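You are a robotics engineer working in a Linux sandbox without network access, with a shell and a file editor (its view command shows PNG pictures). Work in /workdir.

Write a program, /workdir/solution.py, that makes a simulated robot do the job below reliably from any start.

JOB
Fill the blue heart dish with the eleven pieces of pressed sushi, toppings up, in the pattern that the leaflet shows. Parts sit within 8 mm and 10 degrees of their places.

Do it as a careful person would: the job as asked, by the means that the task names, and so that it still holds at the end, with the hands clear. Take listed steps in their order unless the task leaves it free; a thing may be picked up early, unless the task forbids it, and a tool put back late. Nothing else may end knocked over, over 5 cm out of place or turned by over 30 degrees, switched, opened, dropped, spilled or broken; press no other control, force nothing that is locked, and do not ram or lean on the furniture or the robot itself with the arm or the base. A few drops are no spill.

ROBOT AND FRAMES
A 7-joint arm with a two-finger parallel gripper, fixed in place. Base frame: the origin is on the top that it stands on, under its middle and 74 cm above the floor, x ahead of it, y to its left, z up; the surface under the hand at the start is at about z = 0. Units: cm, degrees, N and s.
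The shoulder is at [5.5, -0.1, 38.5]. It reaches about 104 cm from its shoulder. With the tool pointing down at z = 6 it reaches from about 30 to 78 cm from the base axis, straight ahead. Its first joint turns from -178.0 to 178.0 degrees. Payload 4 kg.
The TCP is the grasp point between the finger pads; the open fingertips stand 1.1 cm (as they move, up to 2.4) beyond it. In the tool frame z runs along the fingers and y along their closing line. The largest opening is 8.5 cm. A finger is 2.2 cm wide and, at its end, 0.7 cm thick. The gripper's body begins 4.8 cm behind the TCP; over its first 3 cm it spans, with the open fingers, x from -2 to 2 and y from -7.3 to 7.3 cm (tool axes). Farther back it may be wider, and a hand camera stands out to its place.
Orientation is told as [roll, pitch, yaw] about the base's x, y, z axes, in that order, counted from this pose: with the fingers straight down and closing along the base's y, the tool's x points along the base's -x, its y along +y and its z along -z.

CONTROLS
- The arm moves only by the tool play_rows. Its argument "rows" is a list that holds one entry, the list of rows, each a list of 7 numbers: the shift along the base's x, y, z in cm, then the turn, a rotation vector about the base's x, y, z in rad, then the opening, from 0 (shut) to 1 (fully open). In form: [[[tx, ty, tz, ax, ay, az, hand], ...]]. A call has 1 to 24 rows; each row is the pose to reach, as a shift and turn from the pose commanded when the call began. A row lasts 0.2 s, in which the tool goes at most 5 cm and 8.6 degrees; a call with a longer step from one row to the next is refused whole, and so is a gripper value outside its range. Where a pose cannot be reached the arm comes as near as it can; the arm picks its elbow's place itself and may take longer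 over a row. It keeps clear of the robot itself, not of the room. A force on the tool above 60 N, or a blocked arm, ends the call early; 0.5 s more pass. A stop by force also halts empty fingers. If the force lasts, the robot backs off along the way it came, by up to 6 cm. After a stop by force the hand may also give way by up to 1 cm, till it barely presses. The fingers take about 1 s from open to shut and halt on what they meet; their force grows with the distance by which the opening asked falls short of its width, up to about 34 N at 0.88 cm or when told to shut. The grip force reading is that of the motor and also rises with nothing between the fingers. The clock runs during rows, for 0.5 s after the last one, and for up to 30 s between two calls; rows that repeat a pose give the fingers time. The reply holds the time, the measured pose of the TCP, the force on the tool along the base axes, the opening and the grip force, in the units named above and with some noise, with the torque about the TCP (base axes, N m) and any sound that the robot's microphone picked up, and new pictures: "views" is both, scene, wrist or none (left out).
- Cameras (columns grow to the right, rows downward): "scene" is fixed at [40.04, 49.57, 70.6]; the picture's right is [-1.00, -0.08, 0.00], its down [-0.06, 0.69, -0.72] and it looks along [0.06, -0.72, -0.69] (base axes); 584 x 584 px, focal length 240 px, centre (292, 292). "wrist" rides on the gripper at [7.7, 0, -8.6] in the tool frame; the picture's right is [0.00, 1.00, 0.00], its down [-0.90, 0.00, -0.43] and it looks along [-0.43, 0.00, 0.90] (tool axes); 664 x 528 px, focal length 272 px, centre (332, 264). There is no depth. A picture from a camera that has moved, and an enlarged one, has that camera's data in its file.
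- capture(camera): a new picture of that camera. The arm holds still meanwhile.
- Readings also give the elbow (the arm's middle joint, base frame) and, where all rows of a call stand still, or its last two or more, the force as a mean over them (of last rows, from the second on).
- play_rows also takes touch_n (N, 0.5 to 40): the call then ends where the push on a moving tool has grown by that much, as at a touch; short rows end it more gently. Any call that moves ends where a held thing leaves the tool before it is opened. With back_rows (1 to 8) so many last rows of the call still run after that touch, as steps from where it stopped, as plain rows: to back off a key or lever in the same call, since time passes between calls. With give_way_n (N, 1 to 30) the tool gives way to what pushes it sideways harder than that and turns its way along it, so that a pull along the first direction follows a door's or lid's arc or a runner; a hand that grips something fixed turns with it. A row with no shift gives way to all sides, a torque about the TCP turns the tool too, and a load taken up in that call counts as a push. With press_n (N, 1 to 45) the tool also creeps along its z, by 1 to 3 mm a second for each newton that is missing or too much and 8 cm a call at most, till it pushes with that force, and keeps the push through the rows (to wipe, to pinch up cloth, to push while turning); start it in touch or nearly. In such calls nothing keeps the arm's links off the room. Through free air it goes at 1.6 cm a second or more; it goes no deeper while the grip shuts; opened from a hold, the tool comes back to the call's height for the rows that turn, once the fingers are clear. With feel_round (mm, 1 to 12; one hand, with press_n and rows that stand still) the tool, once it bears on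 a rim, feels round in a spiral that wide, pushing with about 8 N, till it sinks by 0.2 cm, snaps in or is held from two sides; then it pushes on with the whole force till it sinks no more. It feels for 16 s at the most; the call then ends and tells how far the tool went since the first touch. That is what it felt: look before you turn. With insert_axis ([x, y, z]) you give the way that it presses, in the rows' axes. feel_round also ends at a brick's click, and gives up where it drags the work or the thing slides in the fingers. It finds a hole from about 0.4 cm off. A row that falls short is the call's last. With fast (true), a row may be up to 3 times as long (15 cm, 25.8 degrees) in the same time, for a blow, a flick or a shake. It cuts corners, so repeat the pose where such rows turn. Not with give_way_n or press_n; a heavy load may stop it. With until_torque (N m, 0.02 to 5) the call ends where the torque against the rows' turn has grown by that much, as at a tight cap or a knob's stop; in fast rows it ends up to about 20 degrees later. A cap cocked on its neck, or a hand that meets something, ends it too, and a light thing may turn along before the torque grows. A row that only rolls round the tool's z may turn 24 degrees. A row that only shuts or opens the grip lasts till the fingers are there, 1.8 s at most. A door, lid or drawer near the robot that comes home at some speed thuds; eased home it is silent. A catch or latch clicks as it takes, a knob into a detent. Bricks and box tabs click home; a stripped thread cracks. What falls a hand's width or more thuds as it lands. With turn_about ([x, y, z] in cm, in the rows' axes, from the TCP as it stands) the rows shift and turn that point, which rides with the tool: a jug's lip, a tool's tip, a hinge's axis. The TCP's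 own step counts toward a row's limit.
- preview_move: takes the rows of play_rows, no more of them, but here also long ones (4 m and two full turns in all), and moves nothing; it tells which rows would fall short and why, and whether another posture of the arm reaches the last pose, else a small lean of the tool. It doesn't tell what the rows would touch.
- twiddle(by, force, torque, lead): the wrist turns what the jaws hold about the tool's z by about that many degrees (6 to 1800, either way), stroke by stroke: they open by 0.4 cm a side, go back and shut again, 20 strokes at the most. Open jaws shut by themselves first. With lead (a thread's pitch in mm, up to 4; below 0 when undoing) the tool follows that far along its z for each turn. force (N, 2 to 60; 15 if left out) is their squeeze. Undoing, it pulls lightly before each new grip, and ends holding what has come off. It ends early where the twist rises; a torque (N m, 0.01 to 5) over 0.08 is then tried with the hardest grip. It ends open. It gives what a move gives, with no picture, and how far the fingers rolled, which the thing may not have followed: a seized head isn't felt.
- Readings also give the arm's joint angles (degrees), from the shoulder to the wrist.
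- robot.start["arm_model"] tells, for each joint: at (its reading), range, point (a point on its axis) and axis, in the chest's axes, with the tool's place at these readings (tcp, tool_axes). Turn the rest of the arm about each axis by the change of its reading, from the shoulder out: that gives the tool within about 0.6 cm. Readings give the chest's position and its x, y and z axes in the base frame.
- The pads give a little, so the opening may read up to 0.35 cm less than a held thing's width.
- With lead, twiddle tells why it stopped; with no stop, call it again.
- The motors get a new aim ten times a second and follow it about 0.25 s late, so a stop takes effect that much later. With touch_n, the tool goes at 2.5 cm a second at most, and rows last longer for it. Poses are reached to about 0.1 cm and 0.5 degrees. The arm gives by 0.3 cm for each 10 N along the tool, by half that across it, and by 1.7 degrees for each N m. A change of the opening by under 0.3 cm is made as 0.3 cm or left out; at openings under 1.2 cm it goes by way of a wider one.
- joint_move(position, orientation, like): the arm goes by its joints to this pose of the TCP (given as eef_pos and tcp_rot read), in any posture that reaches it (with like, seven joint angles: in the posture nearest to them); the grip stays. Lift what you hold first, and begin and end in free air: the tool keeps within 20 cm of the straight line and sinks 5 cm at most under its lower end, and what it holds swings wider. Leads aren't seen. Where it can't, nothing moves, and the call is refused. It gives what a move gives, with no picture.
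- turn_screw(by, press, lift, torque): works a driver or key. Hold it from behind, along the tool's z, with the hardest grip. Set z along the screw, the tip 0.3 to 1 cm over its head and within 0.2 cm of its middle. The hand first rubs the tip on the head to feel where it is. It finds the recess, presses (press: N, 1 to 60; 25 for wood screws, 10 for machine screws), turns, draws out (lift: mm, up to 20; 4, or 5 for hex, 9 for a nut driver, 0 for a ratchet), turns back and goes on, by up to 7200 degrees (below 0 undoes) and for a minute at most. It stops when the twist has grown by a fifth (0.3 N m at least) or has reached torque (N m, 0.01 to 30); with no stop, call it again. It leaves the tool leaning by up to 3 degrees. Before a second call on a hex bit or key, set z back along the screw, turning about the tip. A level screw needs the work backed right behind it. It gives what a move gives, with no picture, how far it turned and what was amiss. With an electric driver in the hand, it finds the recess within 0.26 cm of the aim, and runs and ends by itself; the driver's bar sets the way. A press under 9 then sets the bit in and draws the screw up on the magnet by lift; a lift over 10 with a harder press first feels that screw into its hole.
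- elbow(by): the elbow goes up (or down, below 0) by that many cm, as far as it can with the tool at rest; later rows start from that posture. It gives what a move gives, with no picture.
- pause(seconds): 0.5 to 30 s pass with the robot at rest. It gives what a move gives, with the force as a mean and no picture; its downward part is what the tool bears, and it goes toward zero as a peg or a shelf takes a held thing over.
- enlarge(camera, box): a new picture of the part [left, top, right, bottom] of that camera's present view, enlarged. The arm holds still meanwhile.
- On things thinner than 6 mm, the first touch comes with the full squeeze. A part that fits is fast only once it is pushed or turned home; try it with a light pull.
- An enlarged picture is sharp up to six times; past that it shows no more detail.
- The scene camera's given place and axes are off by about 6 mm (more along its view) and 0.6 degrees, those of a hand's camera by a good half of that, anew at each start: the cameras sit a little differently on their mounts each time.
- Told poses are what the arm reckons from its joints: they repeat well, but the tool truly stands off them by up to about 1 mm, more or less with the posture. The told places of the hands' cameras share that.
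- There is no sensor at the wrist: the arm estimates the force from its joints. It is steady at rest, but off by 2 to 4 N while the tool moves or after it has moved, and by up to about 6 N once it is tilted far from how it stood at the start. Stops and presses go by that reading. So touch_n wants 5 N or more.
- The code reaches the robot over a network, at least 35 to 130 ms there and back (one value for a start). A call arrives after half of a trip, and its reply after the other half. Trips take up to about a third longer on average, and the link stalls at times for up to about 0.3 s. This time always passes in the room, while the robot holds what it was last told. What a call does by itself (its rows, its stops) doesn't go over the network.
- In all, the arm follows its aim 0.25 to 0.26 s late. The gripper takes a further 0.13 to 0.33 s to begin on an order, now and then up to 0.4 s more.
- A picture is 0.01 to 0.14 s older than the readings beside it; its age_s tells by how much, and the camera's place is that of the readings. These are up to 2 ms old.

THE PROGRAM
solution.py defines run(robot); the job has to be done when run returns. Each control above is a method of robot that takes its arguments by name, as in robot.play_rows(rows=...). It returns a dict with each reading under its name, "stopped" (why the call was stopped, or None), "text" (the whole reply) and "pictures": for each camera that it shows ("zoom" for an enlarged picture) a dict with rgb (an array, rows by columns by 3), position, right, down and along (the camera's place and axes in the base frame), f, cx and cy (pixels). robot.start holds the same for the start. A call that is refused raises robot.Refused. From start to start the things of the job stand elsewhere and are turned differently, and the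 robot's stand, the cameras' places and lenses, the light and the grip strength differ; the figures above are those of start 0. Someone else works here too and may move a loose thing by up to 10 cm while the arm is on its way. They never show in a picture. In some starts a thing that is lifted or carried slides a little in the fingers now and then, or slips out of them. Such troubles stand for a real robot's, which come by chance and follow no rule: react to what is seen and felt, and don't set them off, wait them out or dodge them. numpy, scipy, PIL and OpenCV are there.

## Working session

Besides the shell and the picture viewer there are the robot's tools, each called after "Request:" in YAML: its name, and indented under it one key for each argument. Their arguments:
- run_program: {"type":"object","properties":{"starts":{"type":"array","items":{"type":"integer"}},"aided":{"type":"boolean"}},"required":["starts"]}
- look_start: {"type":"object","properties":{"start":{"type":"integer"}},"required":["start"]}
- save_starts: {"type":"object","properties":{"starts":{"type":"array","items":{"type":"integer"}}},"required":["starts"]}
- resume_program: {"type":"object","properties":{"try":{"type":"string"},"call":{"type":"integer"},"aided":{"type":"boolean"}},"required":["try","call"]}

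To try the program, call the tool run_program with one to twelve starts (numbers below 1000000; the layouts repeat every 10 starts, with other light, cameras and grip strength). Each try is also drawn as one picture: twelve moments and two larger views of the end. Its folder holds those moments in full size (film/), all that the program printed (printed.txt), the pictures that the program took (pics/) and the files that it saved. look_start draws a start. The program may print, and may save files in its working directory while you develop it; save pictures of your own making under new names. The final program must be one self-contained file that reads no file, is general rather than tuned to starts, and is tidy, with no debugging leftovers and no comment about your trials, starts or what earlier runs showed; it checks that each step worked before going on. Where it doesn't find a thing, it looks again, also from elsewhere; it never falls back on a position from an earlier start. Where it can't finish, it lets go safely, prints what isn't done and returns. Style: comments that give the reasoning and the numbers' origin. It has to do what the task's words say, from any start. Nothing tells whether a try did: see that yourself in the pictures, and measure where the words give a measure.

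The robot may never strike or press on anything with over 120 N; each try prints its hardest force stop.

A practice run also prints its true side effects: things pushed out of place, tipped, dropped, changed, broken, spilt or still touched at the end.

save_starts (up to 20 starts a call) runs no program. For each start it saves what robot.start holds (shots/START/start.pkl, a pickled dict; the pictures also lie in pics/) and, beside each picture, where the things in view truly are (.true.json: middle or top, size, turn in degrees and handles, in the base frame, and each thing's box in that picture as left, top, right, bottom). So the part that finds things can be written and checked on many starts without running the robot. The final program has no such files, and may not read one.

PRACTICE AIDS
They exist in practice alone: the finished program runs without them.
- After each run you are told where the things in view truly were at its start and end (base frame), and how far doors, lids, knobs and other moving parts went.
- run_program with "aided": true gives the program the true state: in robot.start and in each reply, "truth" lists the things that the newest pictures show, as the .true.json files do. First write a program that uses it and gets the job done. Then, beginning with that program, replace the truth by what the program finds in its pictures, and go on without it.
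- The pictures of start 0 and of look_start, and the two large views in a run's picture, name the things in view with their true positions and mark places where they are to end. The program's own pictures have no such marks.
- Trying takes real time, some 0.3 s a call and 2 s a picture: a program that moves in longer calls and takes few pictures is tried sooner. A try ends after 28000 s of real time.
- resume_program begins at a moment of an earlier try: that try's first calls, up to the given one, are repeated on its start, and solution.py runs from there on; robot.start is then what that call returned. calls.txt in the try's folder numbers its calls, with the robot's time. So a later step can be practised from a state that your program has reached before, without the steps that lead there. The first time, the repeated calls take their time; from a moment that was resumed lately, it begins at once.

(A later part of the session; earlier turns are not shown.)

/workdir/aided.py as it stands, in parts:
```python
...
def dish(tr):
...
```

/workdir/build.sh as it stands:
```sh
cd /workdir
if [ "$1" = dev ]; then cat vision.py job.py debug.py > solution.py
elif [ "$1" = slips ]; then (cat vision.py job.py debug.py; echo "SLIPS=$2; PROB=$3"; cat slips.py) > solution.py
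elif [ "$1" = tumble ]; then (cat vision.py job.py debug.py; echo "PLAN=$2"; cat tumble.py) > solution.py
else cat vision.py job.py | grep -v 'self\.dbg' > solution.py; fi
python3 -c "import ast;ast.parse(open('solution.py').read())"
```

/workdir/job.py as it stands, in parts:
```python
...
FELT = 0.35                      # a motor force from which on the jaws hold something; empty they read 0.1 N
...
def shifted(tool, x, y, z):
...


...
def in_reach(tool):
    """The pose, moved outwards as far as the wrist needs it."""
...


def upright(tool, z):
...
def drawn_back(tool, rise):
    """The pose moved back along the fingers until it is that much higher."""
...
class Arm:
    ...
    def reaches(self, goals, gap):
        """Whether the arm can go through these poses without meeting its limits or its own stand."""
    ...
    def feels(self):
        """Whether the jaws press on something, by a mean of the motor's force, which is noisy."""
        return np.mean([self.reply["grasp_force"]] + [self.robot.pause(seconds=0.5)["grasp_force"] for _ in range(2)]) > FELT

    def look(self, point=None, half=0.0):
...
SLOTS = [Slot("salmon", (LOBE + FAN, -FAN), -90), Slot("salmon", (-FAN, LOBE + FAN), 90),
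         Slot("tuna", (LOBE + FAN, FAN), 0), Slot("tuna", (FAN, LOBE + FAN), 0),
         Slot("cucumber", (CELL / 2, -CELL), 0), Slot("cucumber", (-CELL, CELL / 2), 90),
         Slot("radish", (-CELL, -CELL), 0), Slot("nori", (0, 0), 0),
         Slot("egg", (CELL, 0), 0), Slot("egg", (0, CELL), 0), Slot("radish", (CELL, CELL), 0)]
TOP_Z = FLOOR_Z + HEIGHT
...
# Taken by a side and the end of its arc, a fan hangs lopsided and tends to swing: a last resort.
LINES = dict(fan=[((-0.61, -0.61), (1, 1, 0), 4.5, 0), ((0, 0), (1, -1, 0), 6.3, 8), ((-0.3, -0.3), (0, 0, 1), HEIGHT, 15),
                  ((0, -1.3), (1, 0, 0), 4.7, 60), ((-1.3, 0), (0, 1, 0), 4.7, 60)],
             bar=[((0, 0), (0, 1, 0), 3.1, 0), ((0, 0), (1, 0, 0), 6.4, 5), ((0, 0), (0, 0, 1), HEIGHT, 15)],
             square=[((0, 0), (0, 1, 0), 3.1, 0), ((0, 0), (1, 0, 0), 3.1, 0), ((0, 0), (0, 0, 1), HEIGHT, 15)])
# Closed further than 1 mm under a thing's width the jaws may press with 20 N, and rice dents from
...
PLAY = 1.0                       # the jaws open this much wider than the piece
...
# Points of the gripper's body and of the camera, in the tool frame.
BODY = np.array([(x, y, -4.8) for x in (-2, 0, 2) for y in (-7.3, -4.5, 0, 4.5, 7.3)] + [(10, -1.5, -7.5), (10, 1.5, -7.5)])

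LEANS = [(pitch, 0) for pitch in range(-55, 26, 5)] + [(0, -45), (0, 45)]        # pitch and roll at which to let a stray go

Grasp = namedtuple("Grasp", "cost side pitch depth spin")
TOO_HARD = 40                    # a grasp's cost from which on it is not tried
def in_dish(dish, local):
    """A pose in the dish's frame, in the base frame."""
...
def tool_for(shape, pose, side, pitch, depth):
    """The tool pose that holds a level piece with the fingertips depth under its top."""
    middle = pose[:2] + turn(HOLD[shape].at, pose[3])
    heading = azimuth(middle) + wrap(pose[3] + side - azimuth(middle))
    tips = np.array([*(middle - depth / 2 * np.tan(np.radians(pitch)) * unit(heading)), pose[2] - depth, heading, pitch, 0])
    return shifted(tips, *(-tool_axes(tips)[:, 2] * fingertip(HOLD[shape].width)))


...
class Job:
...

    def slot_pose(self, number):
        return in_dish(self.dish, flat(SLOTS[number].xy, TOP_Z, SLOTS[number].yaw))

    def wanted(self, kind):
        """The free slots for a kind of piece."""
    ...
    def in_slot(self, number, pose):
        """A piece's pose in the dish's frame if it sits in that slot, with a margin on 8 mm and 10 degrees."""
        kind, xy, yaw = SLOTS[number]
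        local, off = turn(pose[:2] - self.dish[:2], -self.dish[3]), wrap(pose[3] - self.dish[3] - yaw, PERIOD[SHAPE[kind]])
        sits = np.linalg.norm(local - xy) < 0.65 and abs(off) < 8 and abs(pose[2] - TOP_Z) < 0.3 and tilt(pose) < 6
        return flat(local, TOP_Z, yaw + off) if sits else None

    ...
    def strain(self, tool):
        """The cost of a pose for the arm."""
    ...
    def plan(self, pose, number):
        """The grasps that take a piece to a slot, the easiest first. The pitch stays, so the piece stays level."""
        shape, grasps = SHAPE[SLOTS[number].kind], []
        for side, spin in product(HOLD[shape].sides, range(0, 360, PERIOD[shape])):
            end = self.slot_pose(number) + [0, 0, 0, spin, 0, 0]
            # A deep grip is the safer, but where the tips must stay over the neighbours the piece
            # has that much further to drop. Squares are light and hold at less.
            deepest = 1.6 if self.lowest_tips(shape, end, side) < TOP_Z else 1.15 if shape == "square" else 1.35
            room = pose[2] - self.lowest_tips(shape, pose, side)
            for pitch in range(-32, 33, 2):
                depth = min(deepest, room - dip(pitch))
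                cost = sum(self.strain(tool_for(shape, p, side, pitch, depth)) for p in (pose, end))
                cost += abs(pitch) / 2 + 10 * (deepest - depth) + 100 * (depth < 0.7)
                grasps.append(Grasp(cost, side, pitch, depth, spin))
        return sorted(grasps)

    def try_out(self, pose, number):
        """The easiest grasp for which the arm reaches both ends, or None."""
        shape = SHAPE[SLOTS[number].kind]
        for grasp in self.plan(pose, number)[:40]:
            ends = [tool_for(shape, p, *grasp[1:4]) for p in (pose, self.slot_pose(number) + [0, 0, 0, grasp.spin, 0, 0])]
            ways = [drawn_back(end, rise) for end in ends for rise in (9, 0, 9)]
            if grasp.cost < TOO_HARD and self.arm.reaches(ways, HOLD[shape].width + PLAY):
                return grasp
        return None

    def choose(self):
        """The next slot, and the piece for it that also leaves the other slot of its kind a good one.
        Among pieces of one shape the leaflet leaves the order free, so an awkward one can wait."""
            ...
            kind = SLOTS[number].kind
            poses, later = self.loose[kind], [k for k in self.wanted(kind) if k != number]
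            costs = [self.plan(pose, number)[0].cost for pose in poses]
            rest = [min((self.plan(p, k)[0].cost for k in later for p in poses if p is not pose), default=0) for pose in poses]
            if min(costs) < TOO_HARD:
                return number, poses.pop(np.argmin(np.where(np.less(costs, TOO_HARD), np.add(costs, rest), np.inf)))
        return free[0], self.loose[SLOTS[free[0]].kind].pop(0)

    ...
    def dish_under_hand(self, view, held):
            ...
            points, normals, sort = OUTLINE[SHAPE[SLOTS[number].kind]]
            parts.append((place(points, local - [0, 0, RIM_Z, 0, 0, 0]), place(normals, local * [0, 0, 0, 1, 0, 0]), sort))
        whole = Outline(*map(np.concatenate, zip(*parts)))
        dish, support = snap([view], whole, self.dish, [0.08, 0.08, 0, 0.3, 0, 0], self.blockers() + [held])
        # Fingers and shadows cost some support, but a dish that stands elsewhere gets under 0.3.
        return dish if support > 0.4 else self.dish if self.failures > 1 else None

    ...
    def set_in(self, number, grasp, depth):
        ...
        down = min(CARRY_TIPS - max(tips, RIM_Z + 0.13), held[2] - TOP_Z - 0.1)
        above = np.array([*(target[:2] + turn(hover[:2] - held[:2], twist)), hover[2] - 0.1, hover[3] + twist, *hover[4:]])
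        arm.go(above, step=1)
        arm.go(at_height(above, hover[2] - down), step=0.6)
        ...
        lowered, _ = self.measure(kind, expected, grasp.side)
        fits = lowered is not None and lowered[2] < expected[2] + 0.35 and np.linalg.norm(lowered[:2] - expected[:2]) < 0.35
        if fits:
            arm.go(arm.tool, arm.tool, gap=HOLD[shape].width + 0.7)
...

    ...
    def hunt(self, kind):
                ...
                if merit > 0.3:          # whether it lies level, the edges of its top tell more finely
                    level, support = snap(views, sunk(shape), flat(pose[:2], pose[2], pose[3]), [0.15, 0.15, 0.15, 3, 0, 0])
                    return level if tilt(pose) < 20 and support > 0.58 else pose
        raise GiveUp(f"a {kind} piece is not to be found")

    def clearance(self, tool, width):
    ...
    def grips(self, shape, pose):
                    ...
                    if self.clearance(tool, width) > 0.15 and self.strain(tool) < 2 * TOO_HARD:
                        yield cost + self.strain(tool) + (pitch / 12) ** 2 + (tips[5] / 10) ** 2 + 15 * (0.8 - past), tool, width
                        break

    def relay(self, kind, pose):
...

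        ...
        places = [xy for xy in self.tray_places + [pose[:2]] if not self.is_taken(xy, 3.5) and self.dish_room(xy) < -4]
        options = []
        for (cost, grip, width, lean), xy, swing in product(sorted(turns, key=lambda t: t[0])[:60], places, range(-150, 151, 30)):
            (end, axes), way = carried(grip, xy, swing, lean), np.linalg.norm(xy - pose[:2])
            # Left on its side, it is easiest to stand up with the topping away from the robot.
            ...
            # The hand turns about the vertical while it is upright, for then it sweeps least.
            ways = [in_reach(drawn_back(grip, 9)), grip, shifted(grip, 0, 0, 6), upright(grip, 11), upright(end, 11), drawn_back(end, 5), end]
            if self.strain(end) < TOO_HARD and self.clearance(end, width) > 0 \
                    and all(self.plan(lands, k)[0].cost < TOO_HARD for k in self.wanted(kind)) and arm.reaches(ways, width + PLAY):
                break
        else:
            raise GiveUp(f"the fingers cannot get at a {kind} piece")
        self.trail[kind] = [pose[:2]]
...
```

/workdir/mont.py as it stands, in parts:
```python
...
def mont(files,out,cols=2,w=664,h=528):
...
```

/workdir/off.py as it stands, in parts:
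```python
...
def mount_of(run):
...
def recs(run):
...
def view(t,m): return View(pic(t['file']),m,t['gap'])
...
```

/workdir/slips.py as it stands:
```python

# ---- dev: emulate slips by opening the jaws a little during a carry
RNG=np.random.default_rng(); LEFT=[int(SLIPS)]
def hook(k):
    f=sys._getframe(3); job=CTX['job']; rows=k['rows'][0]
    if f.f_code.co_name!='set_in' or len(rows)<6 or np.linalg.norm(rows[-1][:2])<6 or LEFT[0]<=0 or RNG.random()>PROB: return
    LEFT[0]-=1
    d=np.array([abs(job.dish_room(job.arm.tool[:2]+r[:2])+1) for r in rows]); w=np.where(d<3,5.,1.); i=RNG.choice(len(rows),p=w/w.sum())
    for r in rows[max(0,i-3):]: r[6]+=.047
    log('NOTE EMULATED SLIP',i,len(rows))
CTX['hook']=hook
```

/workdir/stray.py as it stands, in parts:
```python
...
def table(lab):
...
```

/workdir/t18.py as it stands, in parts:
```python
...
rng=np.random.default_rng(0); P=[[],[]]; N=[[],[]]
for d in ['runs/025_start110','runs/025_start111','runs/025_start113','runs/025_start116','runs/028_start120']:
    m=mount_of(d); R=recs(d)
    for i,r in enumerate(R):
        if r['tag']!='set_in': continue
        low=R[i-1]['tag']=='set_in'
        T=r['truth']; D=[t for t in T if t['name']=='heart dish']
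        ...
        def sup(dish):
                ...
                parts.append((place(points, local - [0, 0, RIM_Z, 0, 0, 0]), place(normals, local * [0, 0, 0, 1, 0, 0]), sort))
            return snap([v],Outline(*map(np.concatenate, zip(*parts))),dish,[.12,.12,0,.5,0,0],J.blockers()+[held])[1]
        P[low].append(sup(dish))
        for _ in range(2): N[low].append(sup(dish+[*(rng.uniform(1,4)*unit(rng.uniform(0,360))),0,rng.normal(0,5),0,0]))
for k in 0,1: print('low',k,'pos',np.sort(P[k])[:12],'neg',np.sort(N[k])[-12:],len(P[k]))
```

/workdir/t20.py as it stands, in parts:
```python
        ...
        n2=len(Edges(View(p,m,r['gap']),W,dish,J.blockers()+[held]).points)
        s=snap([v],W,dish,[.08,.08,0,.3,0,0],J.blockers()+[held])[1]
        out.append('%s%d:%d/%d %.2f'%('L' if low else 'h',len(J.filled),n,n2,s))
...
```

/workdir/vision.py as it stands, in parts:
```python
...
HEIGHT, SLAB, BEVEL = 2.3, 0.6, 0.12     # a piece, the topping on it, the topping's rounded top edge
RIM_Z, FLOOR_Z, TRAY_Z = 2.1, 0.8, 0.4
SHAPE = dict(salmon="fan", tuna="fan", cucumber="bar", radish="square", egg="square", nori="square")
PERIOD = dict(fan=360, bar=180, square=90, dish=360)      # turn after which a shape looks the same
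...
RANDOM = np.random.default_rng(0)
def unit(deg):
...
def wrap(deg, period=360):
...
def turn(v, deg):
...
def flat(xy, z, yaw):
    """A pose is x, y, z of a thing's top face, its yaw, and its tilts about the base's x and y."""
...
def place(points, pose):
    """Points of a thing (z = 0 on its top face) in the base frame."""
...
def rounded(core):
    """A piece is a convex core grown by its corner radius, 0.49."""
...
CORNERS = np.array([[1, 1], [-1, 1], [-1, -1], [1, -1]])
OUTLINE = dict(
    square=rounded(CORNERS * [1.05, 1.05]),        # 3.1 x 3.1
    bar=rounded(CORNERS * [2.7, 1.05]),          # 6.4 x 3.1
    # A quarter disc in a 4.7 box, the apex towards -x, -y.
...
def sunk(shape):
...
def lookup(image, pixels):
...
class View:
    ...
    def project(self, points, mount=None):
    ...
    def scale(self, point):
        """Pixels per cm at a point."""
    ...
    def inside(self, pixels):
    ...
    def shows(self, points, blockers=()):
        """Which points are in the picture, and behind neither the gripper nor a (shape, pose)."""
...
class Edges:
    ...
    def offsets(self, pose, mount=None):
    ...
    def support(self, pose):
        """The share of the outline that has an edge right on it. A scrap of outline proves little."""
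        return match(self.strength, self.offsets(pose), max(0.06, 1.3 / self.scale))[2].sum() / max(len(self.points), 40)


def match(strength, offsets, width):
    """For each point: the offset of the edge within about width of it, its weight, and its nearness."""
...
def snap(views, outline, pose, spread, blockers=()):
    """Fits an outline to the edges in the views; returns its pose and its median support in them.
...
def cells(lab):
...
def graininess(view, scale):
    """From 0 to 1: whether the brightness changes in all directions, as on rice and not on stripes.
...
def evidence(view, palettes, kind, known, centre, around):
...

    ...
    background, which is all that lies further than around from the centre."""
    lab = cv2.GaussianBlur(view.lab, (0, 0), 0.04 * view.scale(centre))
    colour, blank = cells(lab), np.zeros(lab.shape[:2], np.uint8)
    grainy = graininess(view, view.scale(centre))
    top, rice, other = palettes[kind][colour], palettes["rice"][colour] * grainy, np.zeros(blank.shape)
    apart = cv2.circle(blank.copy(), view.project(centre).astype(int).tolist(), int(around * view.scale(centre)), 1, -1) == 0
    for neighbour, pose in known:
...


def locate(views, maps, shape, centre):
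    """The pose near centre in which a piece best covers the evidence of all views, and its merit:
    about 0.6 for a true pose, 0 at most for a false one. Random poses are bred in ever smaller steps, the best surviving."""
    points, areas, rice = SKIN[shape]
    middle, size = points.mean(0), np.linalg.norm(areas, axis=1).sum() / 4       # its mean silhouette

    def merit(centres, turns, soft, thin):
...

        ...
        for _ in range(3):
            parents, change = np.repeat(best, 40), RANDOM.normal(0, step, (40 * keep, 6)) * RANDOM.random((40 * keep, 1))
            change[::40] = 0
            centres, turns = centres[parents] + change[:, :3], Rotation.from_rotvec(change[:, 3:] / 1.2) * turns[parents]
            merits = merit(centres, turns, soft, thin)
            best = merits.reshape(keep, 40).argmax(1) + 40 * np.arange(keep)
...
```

```bash
cd /workdir && python3 - <<'E'
s=open('t18.py').read()
s=s.replace("['runs/025_start110','runs/025_start111','runs/025_start113','runs/025_start116','runs/028_start120']","sorted(glob.glob('runs/034_*'))")
s=s.replace("if r['tag']!='set_in': continue","if r['tag']!='measure' or 'zoom' in r['file']: continue")
s=s.replace("low=R[i-1]['tag']=='set_in'","low=R[i-2]['tag']=='measure'")
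s=s.replace("[.12,.12,0,.5,0,0]","[.08,.08,0,.3,0,0]").replace("range(2): N","range(5): N").replace("rng.uniform(1,4)","rng.uniform(.6,5)")
open('t18b.py','w').write(s)
E
ls runs/034_start3/pics | head -20 | tr '\n' ' '; python3 t18b.py
```

```text
000_scene.json 000_scene.png 000_wrist.json 000_wrist.png 002_wrist.json 002_wrist.png 005_wrist.json 005_wrist.png 007_wrist.json 007_wrist.png 010_wrist.json 010_wrist.png 012_zoom.json 012_zoom.png 015_zoom.json 015_zoom.png 017_zoom.json 017_zoom.png 020_zoom.json 020_zoom.png low 0 pos [0.61 0.67 0.67 0.67 0.67 0.69 0.7  0.7  0.71 0.71 0.72 0.73] neg [0.27 0.28 0.29 0.29 0.29 0.3  0.3  0.34 0.34 0.35 0.46 0.5 ] 44
low 1 pos [0.36 0.54 0.59 0.61 0.62 0.62 0.62 0.63 0.64 0.64 0.65 0.65] neg [0.24 0.24 0.25 0.26 0.26 0.26 0.27 0.27 0.28 0.3  0.3  0.32] 43
```

```bash
cd /workdir; ls shots shots/3 shots/3/pics; cat mont.py
```

```text
shots:
0
1
10
11
12
13
14
15
16
17
18
19
2
3
4
5
6
7
8
9

shots/3:
pics
start.pkl

shots/3/pics:
000_scene.json
000_scene.png
000_scene.true.json
000_wrist.json
000_wrist.png
000_wrist.true.json
import sys,cv2,numpy as np
def mont(files,out,cols=2,w=664,h=528):
    ims=[]
    for f in files:
        im=cv2.imread(f) if isinstance(f,str) else f
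        s=min(w/im.shape[1],h/im.shape[0])
        im=cv2.resize(im,None,fx=s,fy=s,interpolation=cv2.INTER_AREA if s<1 else cv2.INTER_CUBIC)
        c=np.zeros((h,w,3),np.uint8);c[:im.shape[0],:im.shape[1]]=im[:h,:w]
        if isinstance(f,str): cv2.putText(c,f.split('/')[-1][:-4],(3,14),0,.5,(0,255,255),1)
        ims.append(c)
    while len(ims)%cols: ims.append(np.zeros((h,w,3),np.uint8))
    cv2.imwrite(out,np.vstack([np.hstack(ims[i:i+cols]) for i in range(0,len(ims),cols)]))
if __name__=='__main__':
    cols=int(sys.argv[1]);w=int(sys.argv[2]);mont(sys.argv[3:],'m.png',cols,w,int(w*528/664))
```

```bash
cd /workdir && cat > t21.py <<'E'
exec(open('off.py').read())
from mont import mont
out={}
for d in sorted(glob.glob('runs/0[23]*'))[::-1]:
    k=int(d.split('start')[1])%10
    if k in out: continue
    try: R=recs(d); m=mount_of(d)
    except Exception: continue
    best=None
    for r in R[:14]:
        L=[t for t in r['truth'] or [] if 'leaflet' in t['name']]
        if not L or 'zoom' in r['file']: continue
        t=L[0]; v=view(r,m); c=np.array(t['centre']); n=unit(t['yaw']+90); 
        if n@c[:2]<0: n=-n
        up=np.r_[n*.5,.866]; right=np.r_[n[1],-n[0],0]
        g=c+np.linspace(-22,22,520)[None,:,None]*right+np.linspace(15.5,-15.5,366)[:,None,None]*up
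        s=v.shows(g).mean()
        if best is None or s>best[0]: best=s,(lookup(v.rgb,v.project(g))*255*v.inside(v.project(g))[...,None]).astype(np.uint8)[...,::-1]
    if best: out[k]=best[1]
print(sorted(out)); mont([out[k] for k in sorted(out)],'m.png',3,520,366)
E
python3 t21.py
```

```text
[0, 1, 2, 3, 4, 5, 6, 7, 8, 9]
```

View /workdir/m.png

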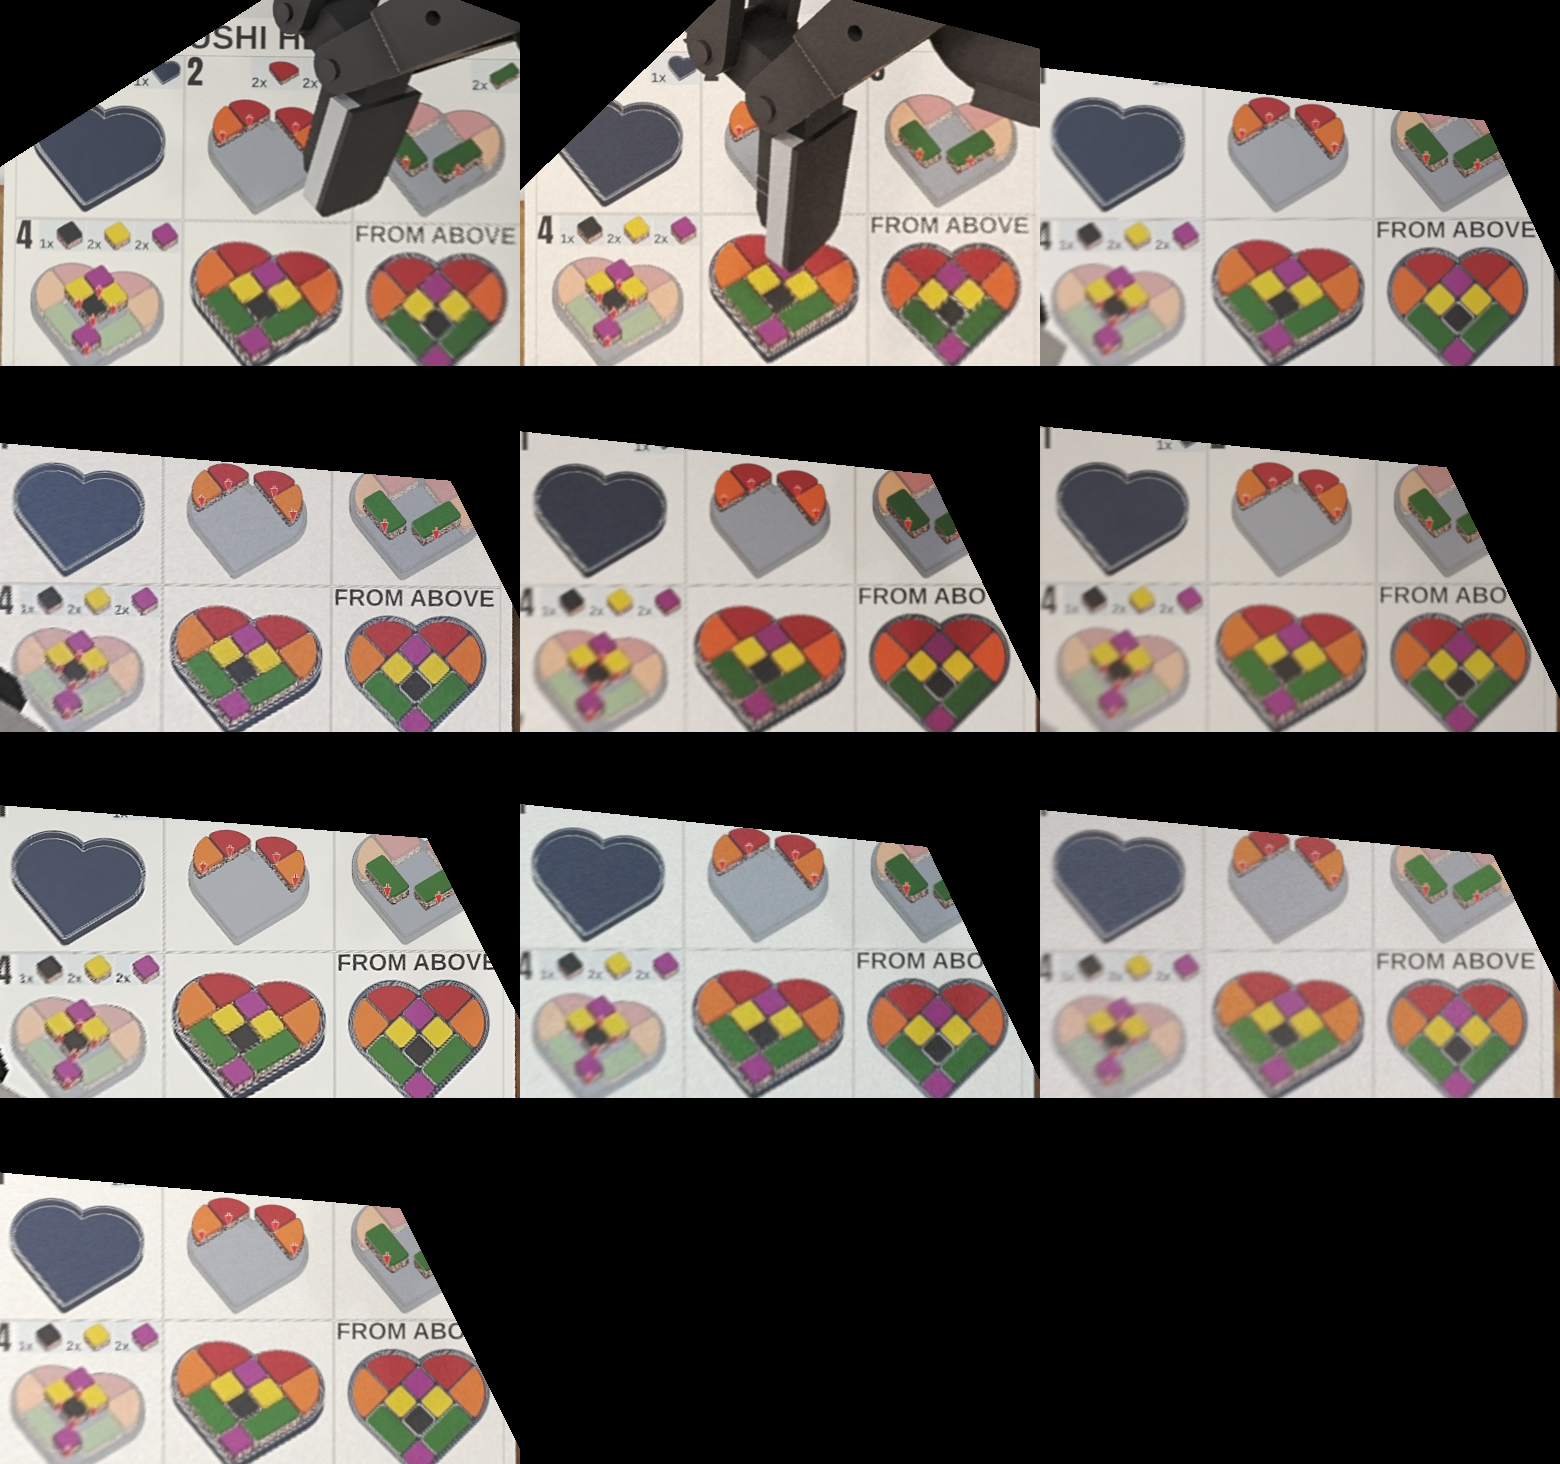

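```bash
cd /workdir && sed -i 's/return dish if support > 0.4 else/return dish if support > 0.45 else/; s/but a dish that stands elsewhere gets under 0.3\./but a dish that stands elsewhere gets some 0.3./' job.py && bash build.sh && awk 'length>120{print FILENAME":"FNR": "length}' vision.py job.py | tr '\n' ' '; python3 -m pyflakes solution.py 2>&1 | head; python3 - <<'E'
import re,ast
s=open('/workdir/solution.py').read()
t=ast.parse(s); names=set()
for n in ast.walk(t):
    if isinstance(n,(ast.FunctionDef,ast.ClassDef)): names.add(n.name)
    if isinstance(n,ast.Name) and isinstance(n.ctx,ast.Store): names.add(n.id)
print([n for n in names if len(re.findall(r'\b'+n+r'\b',s))<2])
E
wc solution.py
```

```text
vision.py:290: 121 vision.py:428: 125 vision.py:441: 125 vision.py:461: 121 vision.py:463: 121 job.py:152: 125 job.py:200: 123 job.py:210: 124 job.py:212: 124 job.py:248: 124 job.py:427: 123 job.py:492: 122 job.py:506: 127 job.py:590: 123 job.py:620: 123 job.py:627: 124 job.py:700: 124 job.py:719: 129 job.py:746: 130 job.py:755: 142 job.py:757: 131 
python3.13: No module named pyflakes
['run']
 1287  9280 71091 solution.py
```

```bash
cd /workdir && cp job.py job_v3.py && cp vision.py vision_v3.py && python3 - <<'E'
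def rep(f,pairs):
    s=open(f).read()
    for a,b in pairs:
        assert s.count(a)==1,(a,s.count(a))
        s=s.replace(a,b)
    open(f,'w').write(s)
rep('vision.py',[
('''        return match(self.strength, self.offsets(pose), max(0.06, 1.3 / self.scale))[2].sum() / max(len(self.points), 40)
''','''        near = match(self.strength, self.offsets(pose), max(0.06, 1.3 / self.scale))[2]
        return near.sum() / max(len(near), 40)
'''),
('''    lab = cv2.GaussianBlur(view.lab, (0, 0), 0.04 * view.scale(centre))
    colour, blank = cells(lab), np.zeros(lab.shape[:2], np.uint8)
    grainy = graininess(view, view.scale(centre))
''','''    scale = view.scale(centre)
    lab, grainy = cv2.GaussianBlur(view.lab, (0, 0), 0.04 * scale), graininess(view, scale)
    colour, blank = cells(lab), np.zeros(lab.shape[:2], np.uint8)
'''),
('int(around * view.scale(centre)), 1, -1) == 0','int(around * scale), 1, -1) == 0'),
('''    """The pose near centre in which a piece best covers the evidence of all views, and its merit:
    about 0.6 for a true pose, 0 at most for a false one. Random poses are bred in ever smaller steps, the best surviving."""
''','''    """The pose near centre in which a piece best covers the evidence of all views, and its merit:
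    0.6 or more for a true pose, about 0 for a false one.

    Random poses are bred in ever smaller steps, and the best survive."""
'''),
('''            parents, change = np.repeat(best, 40), RANDOM.normal(0, step, (40 * keep, 6)) * RANDOM.random((40 * keep, 1))
            change[::40] = 0
            centres, turns = centres[parents] + change[:, :3], Rotation.from_rotvec(change[:, 3:] / 1.2) * turns[parents]
''','''            parents = np.repeat(best, 40)
            change = RANDOM.normal(0, step, (len(parents), 6)) * RANDOM.random((len(parents), 1))
            change[::40] = 0             # each parent stays in the running
            centres = centres[parents] + change[:, :3]
            turns = Rotation.from_rotvec(change[:, 3:] / 1.2) * turns[parents]
'''),
('''    square=rounded(CORNERS * [1.05, 1.05]),        # 3.1 x 3.1
''','''    square=rounded(CORNERS * [1.05, 1.05]),      # 3.1 x 3.1
'''),
])
rep('job.py',[
('''        return np.mean([self.reply["grasp_force"]] + [self.robot.pause(seconds=0.5)["grasp_force"] for _ in range(2)]) > FELT
''','''        replies = [self.reply] + [self.robot.pause(seconds=0.5) for _ in range(2)]
        return np.mean([reply["grasp_force"] for reply in replies]) > FELT
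'''),
('''LINES = dict(fan=[((-0.61, -0.61), (1, 1, 0), 4.5, 0), ((0, 0), (1, -1, 0), 6.3, 8), ((-0.3, -0.3), (0, 0, 1), HEIGHT, 15),
                  ((0, -1.3), (1, 0, 0), 4.7, 60), ((-1.3, 0), (0, 1, 0), 4.7, 60)],
''','''LINES = dict(fan=[((-0.61, -0.61), (1, 1, 0), 4.5, 0), ((0, 0), (1, -1, 0), 6.3, 8),
                  ((-0.3, -0.3), (0, 0, 1), HEIGHT, 15),
                  ((0, -1.3), (1, 0, 0), 4.7, 60), ((-1.3, 0), (0, 1, 0), 4.7, 60)],
'''),
('''BODY = np.array([(x, y, -4.8) for x in (-2, 0, 2) for y in (-7.3, -4.5, 0, 4.5, 7.3)] + [(10, -1.5, -7.5), (10, 1.5, -7.5)])

LEANS = [(pitch, 0) for pitch in range(-55, 26, 5)] + [(0, -45), (0, 45)]        # pitch and roll at which to let a stray go
''','''BODY = np.array([*product((-2, 0, 2), (-7.3, -4.5, 0, 4.5, 7.3), [-4.8]), (10, -1.5, -7.5), (10, 1.5, -7.5)])
# The pitches and rolls at which a fallen piece may be let go; beyond them the hand meets the table.
LEANS = [(pitch, 0) for pitch in range(-55, 26, 5)] + [(0, -45), (0, 45)]
'''),
('''    tips = np.array([*(middle - depth / 2 * np.tan(np.radians(pitch)) * unit(heading)), pose[2] - depth, heading, pitch, 0])
''','''    under = middle - depth / 2 * np.tan(np.radians(pitch)) * unit(heading)
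    tips = np.array([*under, pose[2] - depth, heading, pitch, 0])
'''),
('''        local, off = turn(pose[:2] - self.dish[:2], -self.dish[3]), wrap(pose[3] - self.dish[3] - yaw, PERIOD[SHAPE[kind]])
''','''        local = turn(pose[:2] - self.dish[:2], -self.dish[3])
        off = wrap(pose[3] - self.dish[3] - yaw, PERIOD[SHAPE[kind]])
'''),
('''    def slot_pose(self, number):
        return in_dish(self.dish, flat(SLOTS[number].xy, TOP_Z, SLOTS[number].yaw))
''','''    def slot_pose(self, number, spin=0):
        return in_dish(self.dish, flat(SLOTS[number].xy, TOP_Z, SLOTS[number].yaw + spin))
'''),
('end = self.slot_pose(number) + [0, 0, 0, spin, 0, 0]','end = self.slot_pose(number, spin)'),
('self.slot_pose(number) + [0, 0, 0, grasp.spin, 0, 0])]','self.slot_pose(number, grasp.spin))]'),
('''            costs = [self.plan(pose, number)[0].cost for pose in poses]
            rest = [min((self.plan(p, k)[0].cost for k in later for p in poses if p is not pose), default=0) for pose in poses]
            if min(costs) < TOO_HARD:
                return number, poses.pop(np.argmin(np.where(np.less(costs, TOO_HARD), np.add(costs, rest), np.inf)))
''','''            costs = np.array([self.plan(pose, number)[0].cost for pose in poses])
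            rest = [min((self.plan(p, k)[0].cost for k in later for p in poses if p is not pose), default=0)
                    for pose in poses]
            if min(costs) < TOO_HARD:
                return number, poses.pop(np.argmin(np.where(costs < TOO_HARD, costs + rest, np.inf)))
'''),
('''            parts.append((place(points, local - [0, 0, RIM_Z, 0, 0, 0]), place(normals, local * [0, 0, 0, 1, 0, 0]), sort))
''','''            parts.append((place(points, shifted(local, 0, 0, -RIM_Z)), place(normals, flat((0, 0), 0, local[3])), sort))
'''),
('''        above = np.array([*(target[:2] + turn(hover[:2] - held[:2], twist)), hover[2] - 0.1, hover[3] + twist, *hover[4:]])
''','''        xy = target[:2] + turn(hover[:2] - held[:2], twist)
        above = np.array([*xy, hover[2] - 0.1, hover[3] + twist, *hover[4:]])
'''),
('''        fits = lowered is not None and lowered[2] < expected[2] + 0.35 and np.linalg.norm(lowered[:2] - expected[:2]) < 0.35
''','''        fits = lowered is not None and max(lowered[2] - expected[2], np.linalg.norm(lowered[:2] - expected[:2])) < 0.35
'''),
('''                    level, support = snap(views, sunk(shape), flat(pose[:2], pose[2], pose[3]), [0.15, 0.15, 0.15, 3, 0, 0])
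''','''                    level, support = snap(views, sunk(shape), flat(pose, *pose[2:4]), [0.15, 0.15, 0.15, 3, 0, 0])
'''),
('''                        yield cost + self.strain(tool) + (pitch / 12) ** 2 + (tips[5] / 10) ** 2 + 15 * (0.8 - past), tool, width
''','''                        awkward = (pitch / 12) ** 2 + (tips[5] / 10) ** 2 + 15 * (0.8 - past)
                        yield cost + self.strain(tool) + awkward, tool, width
'''),
('''        options = []
        for (cost, grip, width, lean), xy, swing in product(sorted(turns, key=lambda t: t[0])[:60], places, range(-150, 151, 30)):
''','''        turns.sort(key=lambda t: t[0])
        options = []
        for (cost, grip, width, lean), xy, swing in product(turns[:60], places, range(-150, 151, 30)):
'''),
('''            ways = [in_reach(drawn_back(grip, 9)), grip, shifted(grip, 0, 0, 6), upright(grip, 11), upright(end, 11), drawn_back(end, 5), end]
            if self.strain(end) < TOO_HARD and self.clearance(end, width) > 0 \\
                    and all(self.plan(lands, k)[0].cost < TOO_HARD for k in self.wanted(kind)) and arm.reaches(ways, width + PLAY):
''','''            ways = [in_reach(drawn_back(grip, 9)), grip, shifted(grip, 0, 0, 6),
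                    upright(grip, 11), upright(end, 11), drawn_back(end, 5), end]
            if self.strain(end) < TOO_HARD and self.clearance(end, width) > 0 \\
                    and all(self.plan(lands, k)[0].cost < TOO_HARD for k in self.wanted(kind)) \\
                    and arm.reaches(ways, width + PLAY):
'''),
])
E
awk 'length>120{print FILENAME":"FNR": "length}' vision.py job.py; bash build.sh dev
```

```text
(no output)
```

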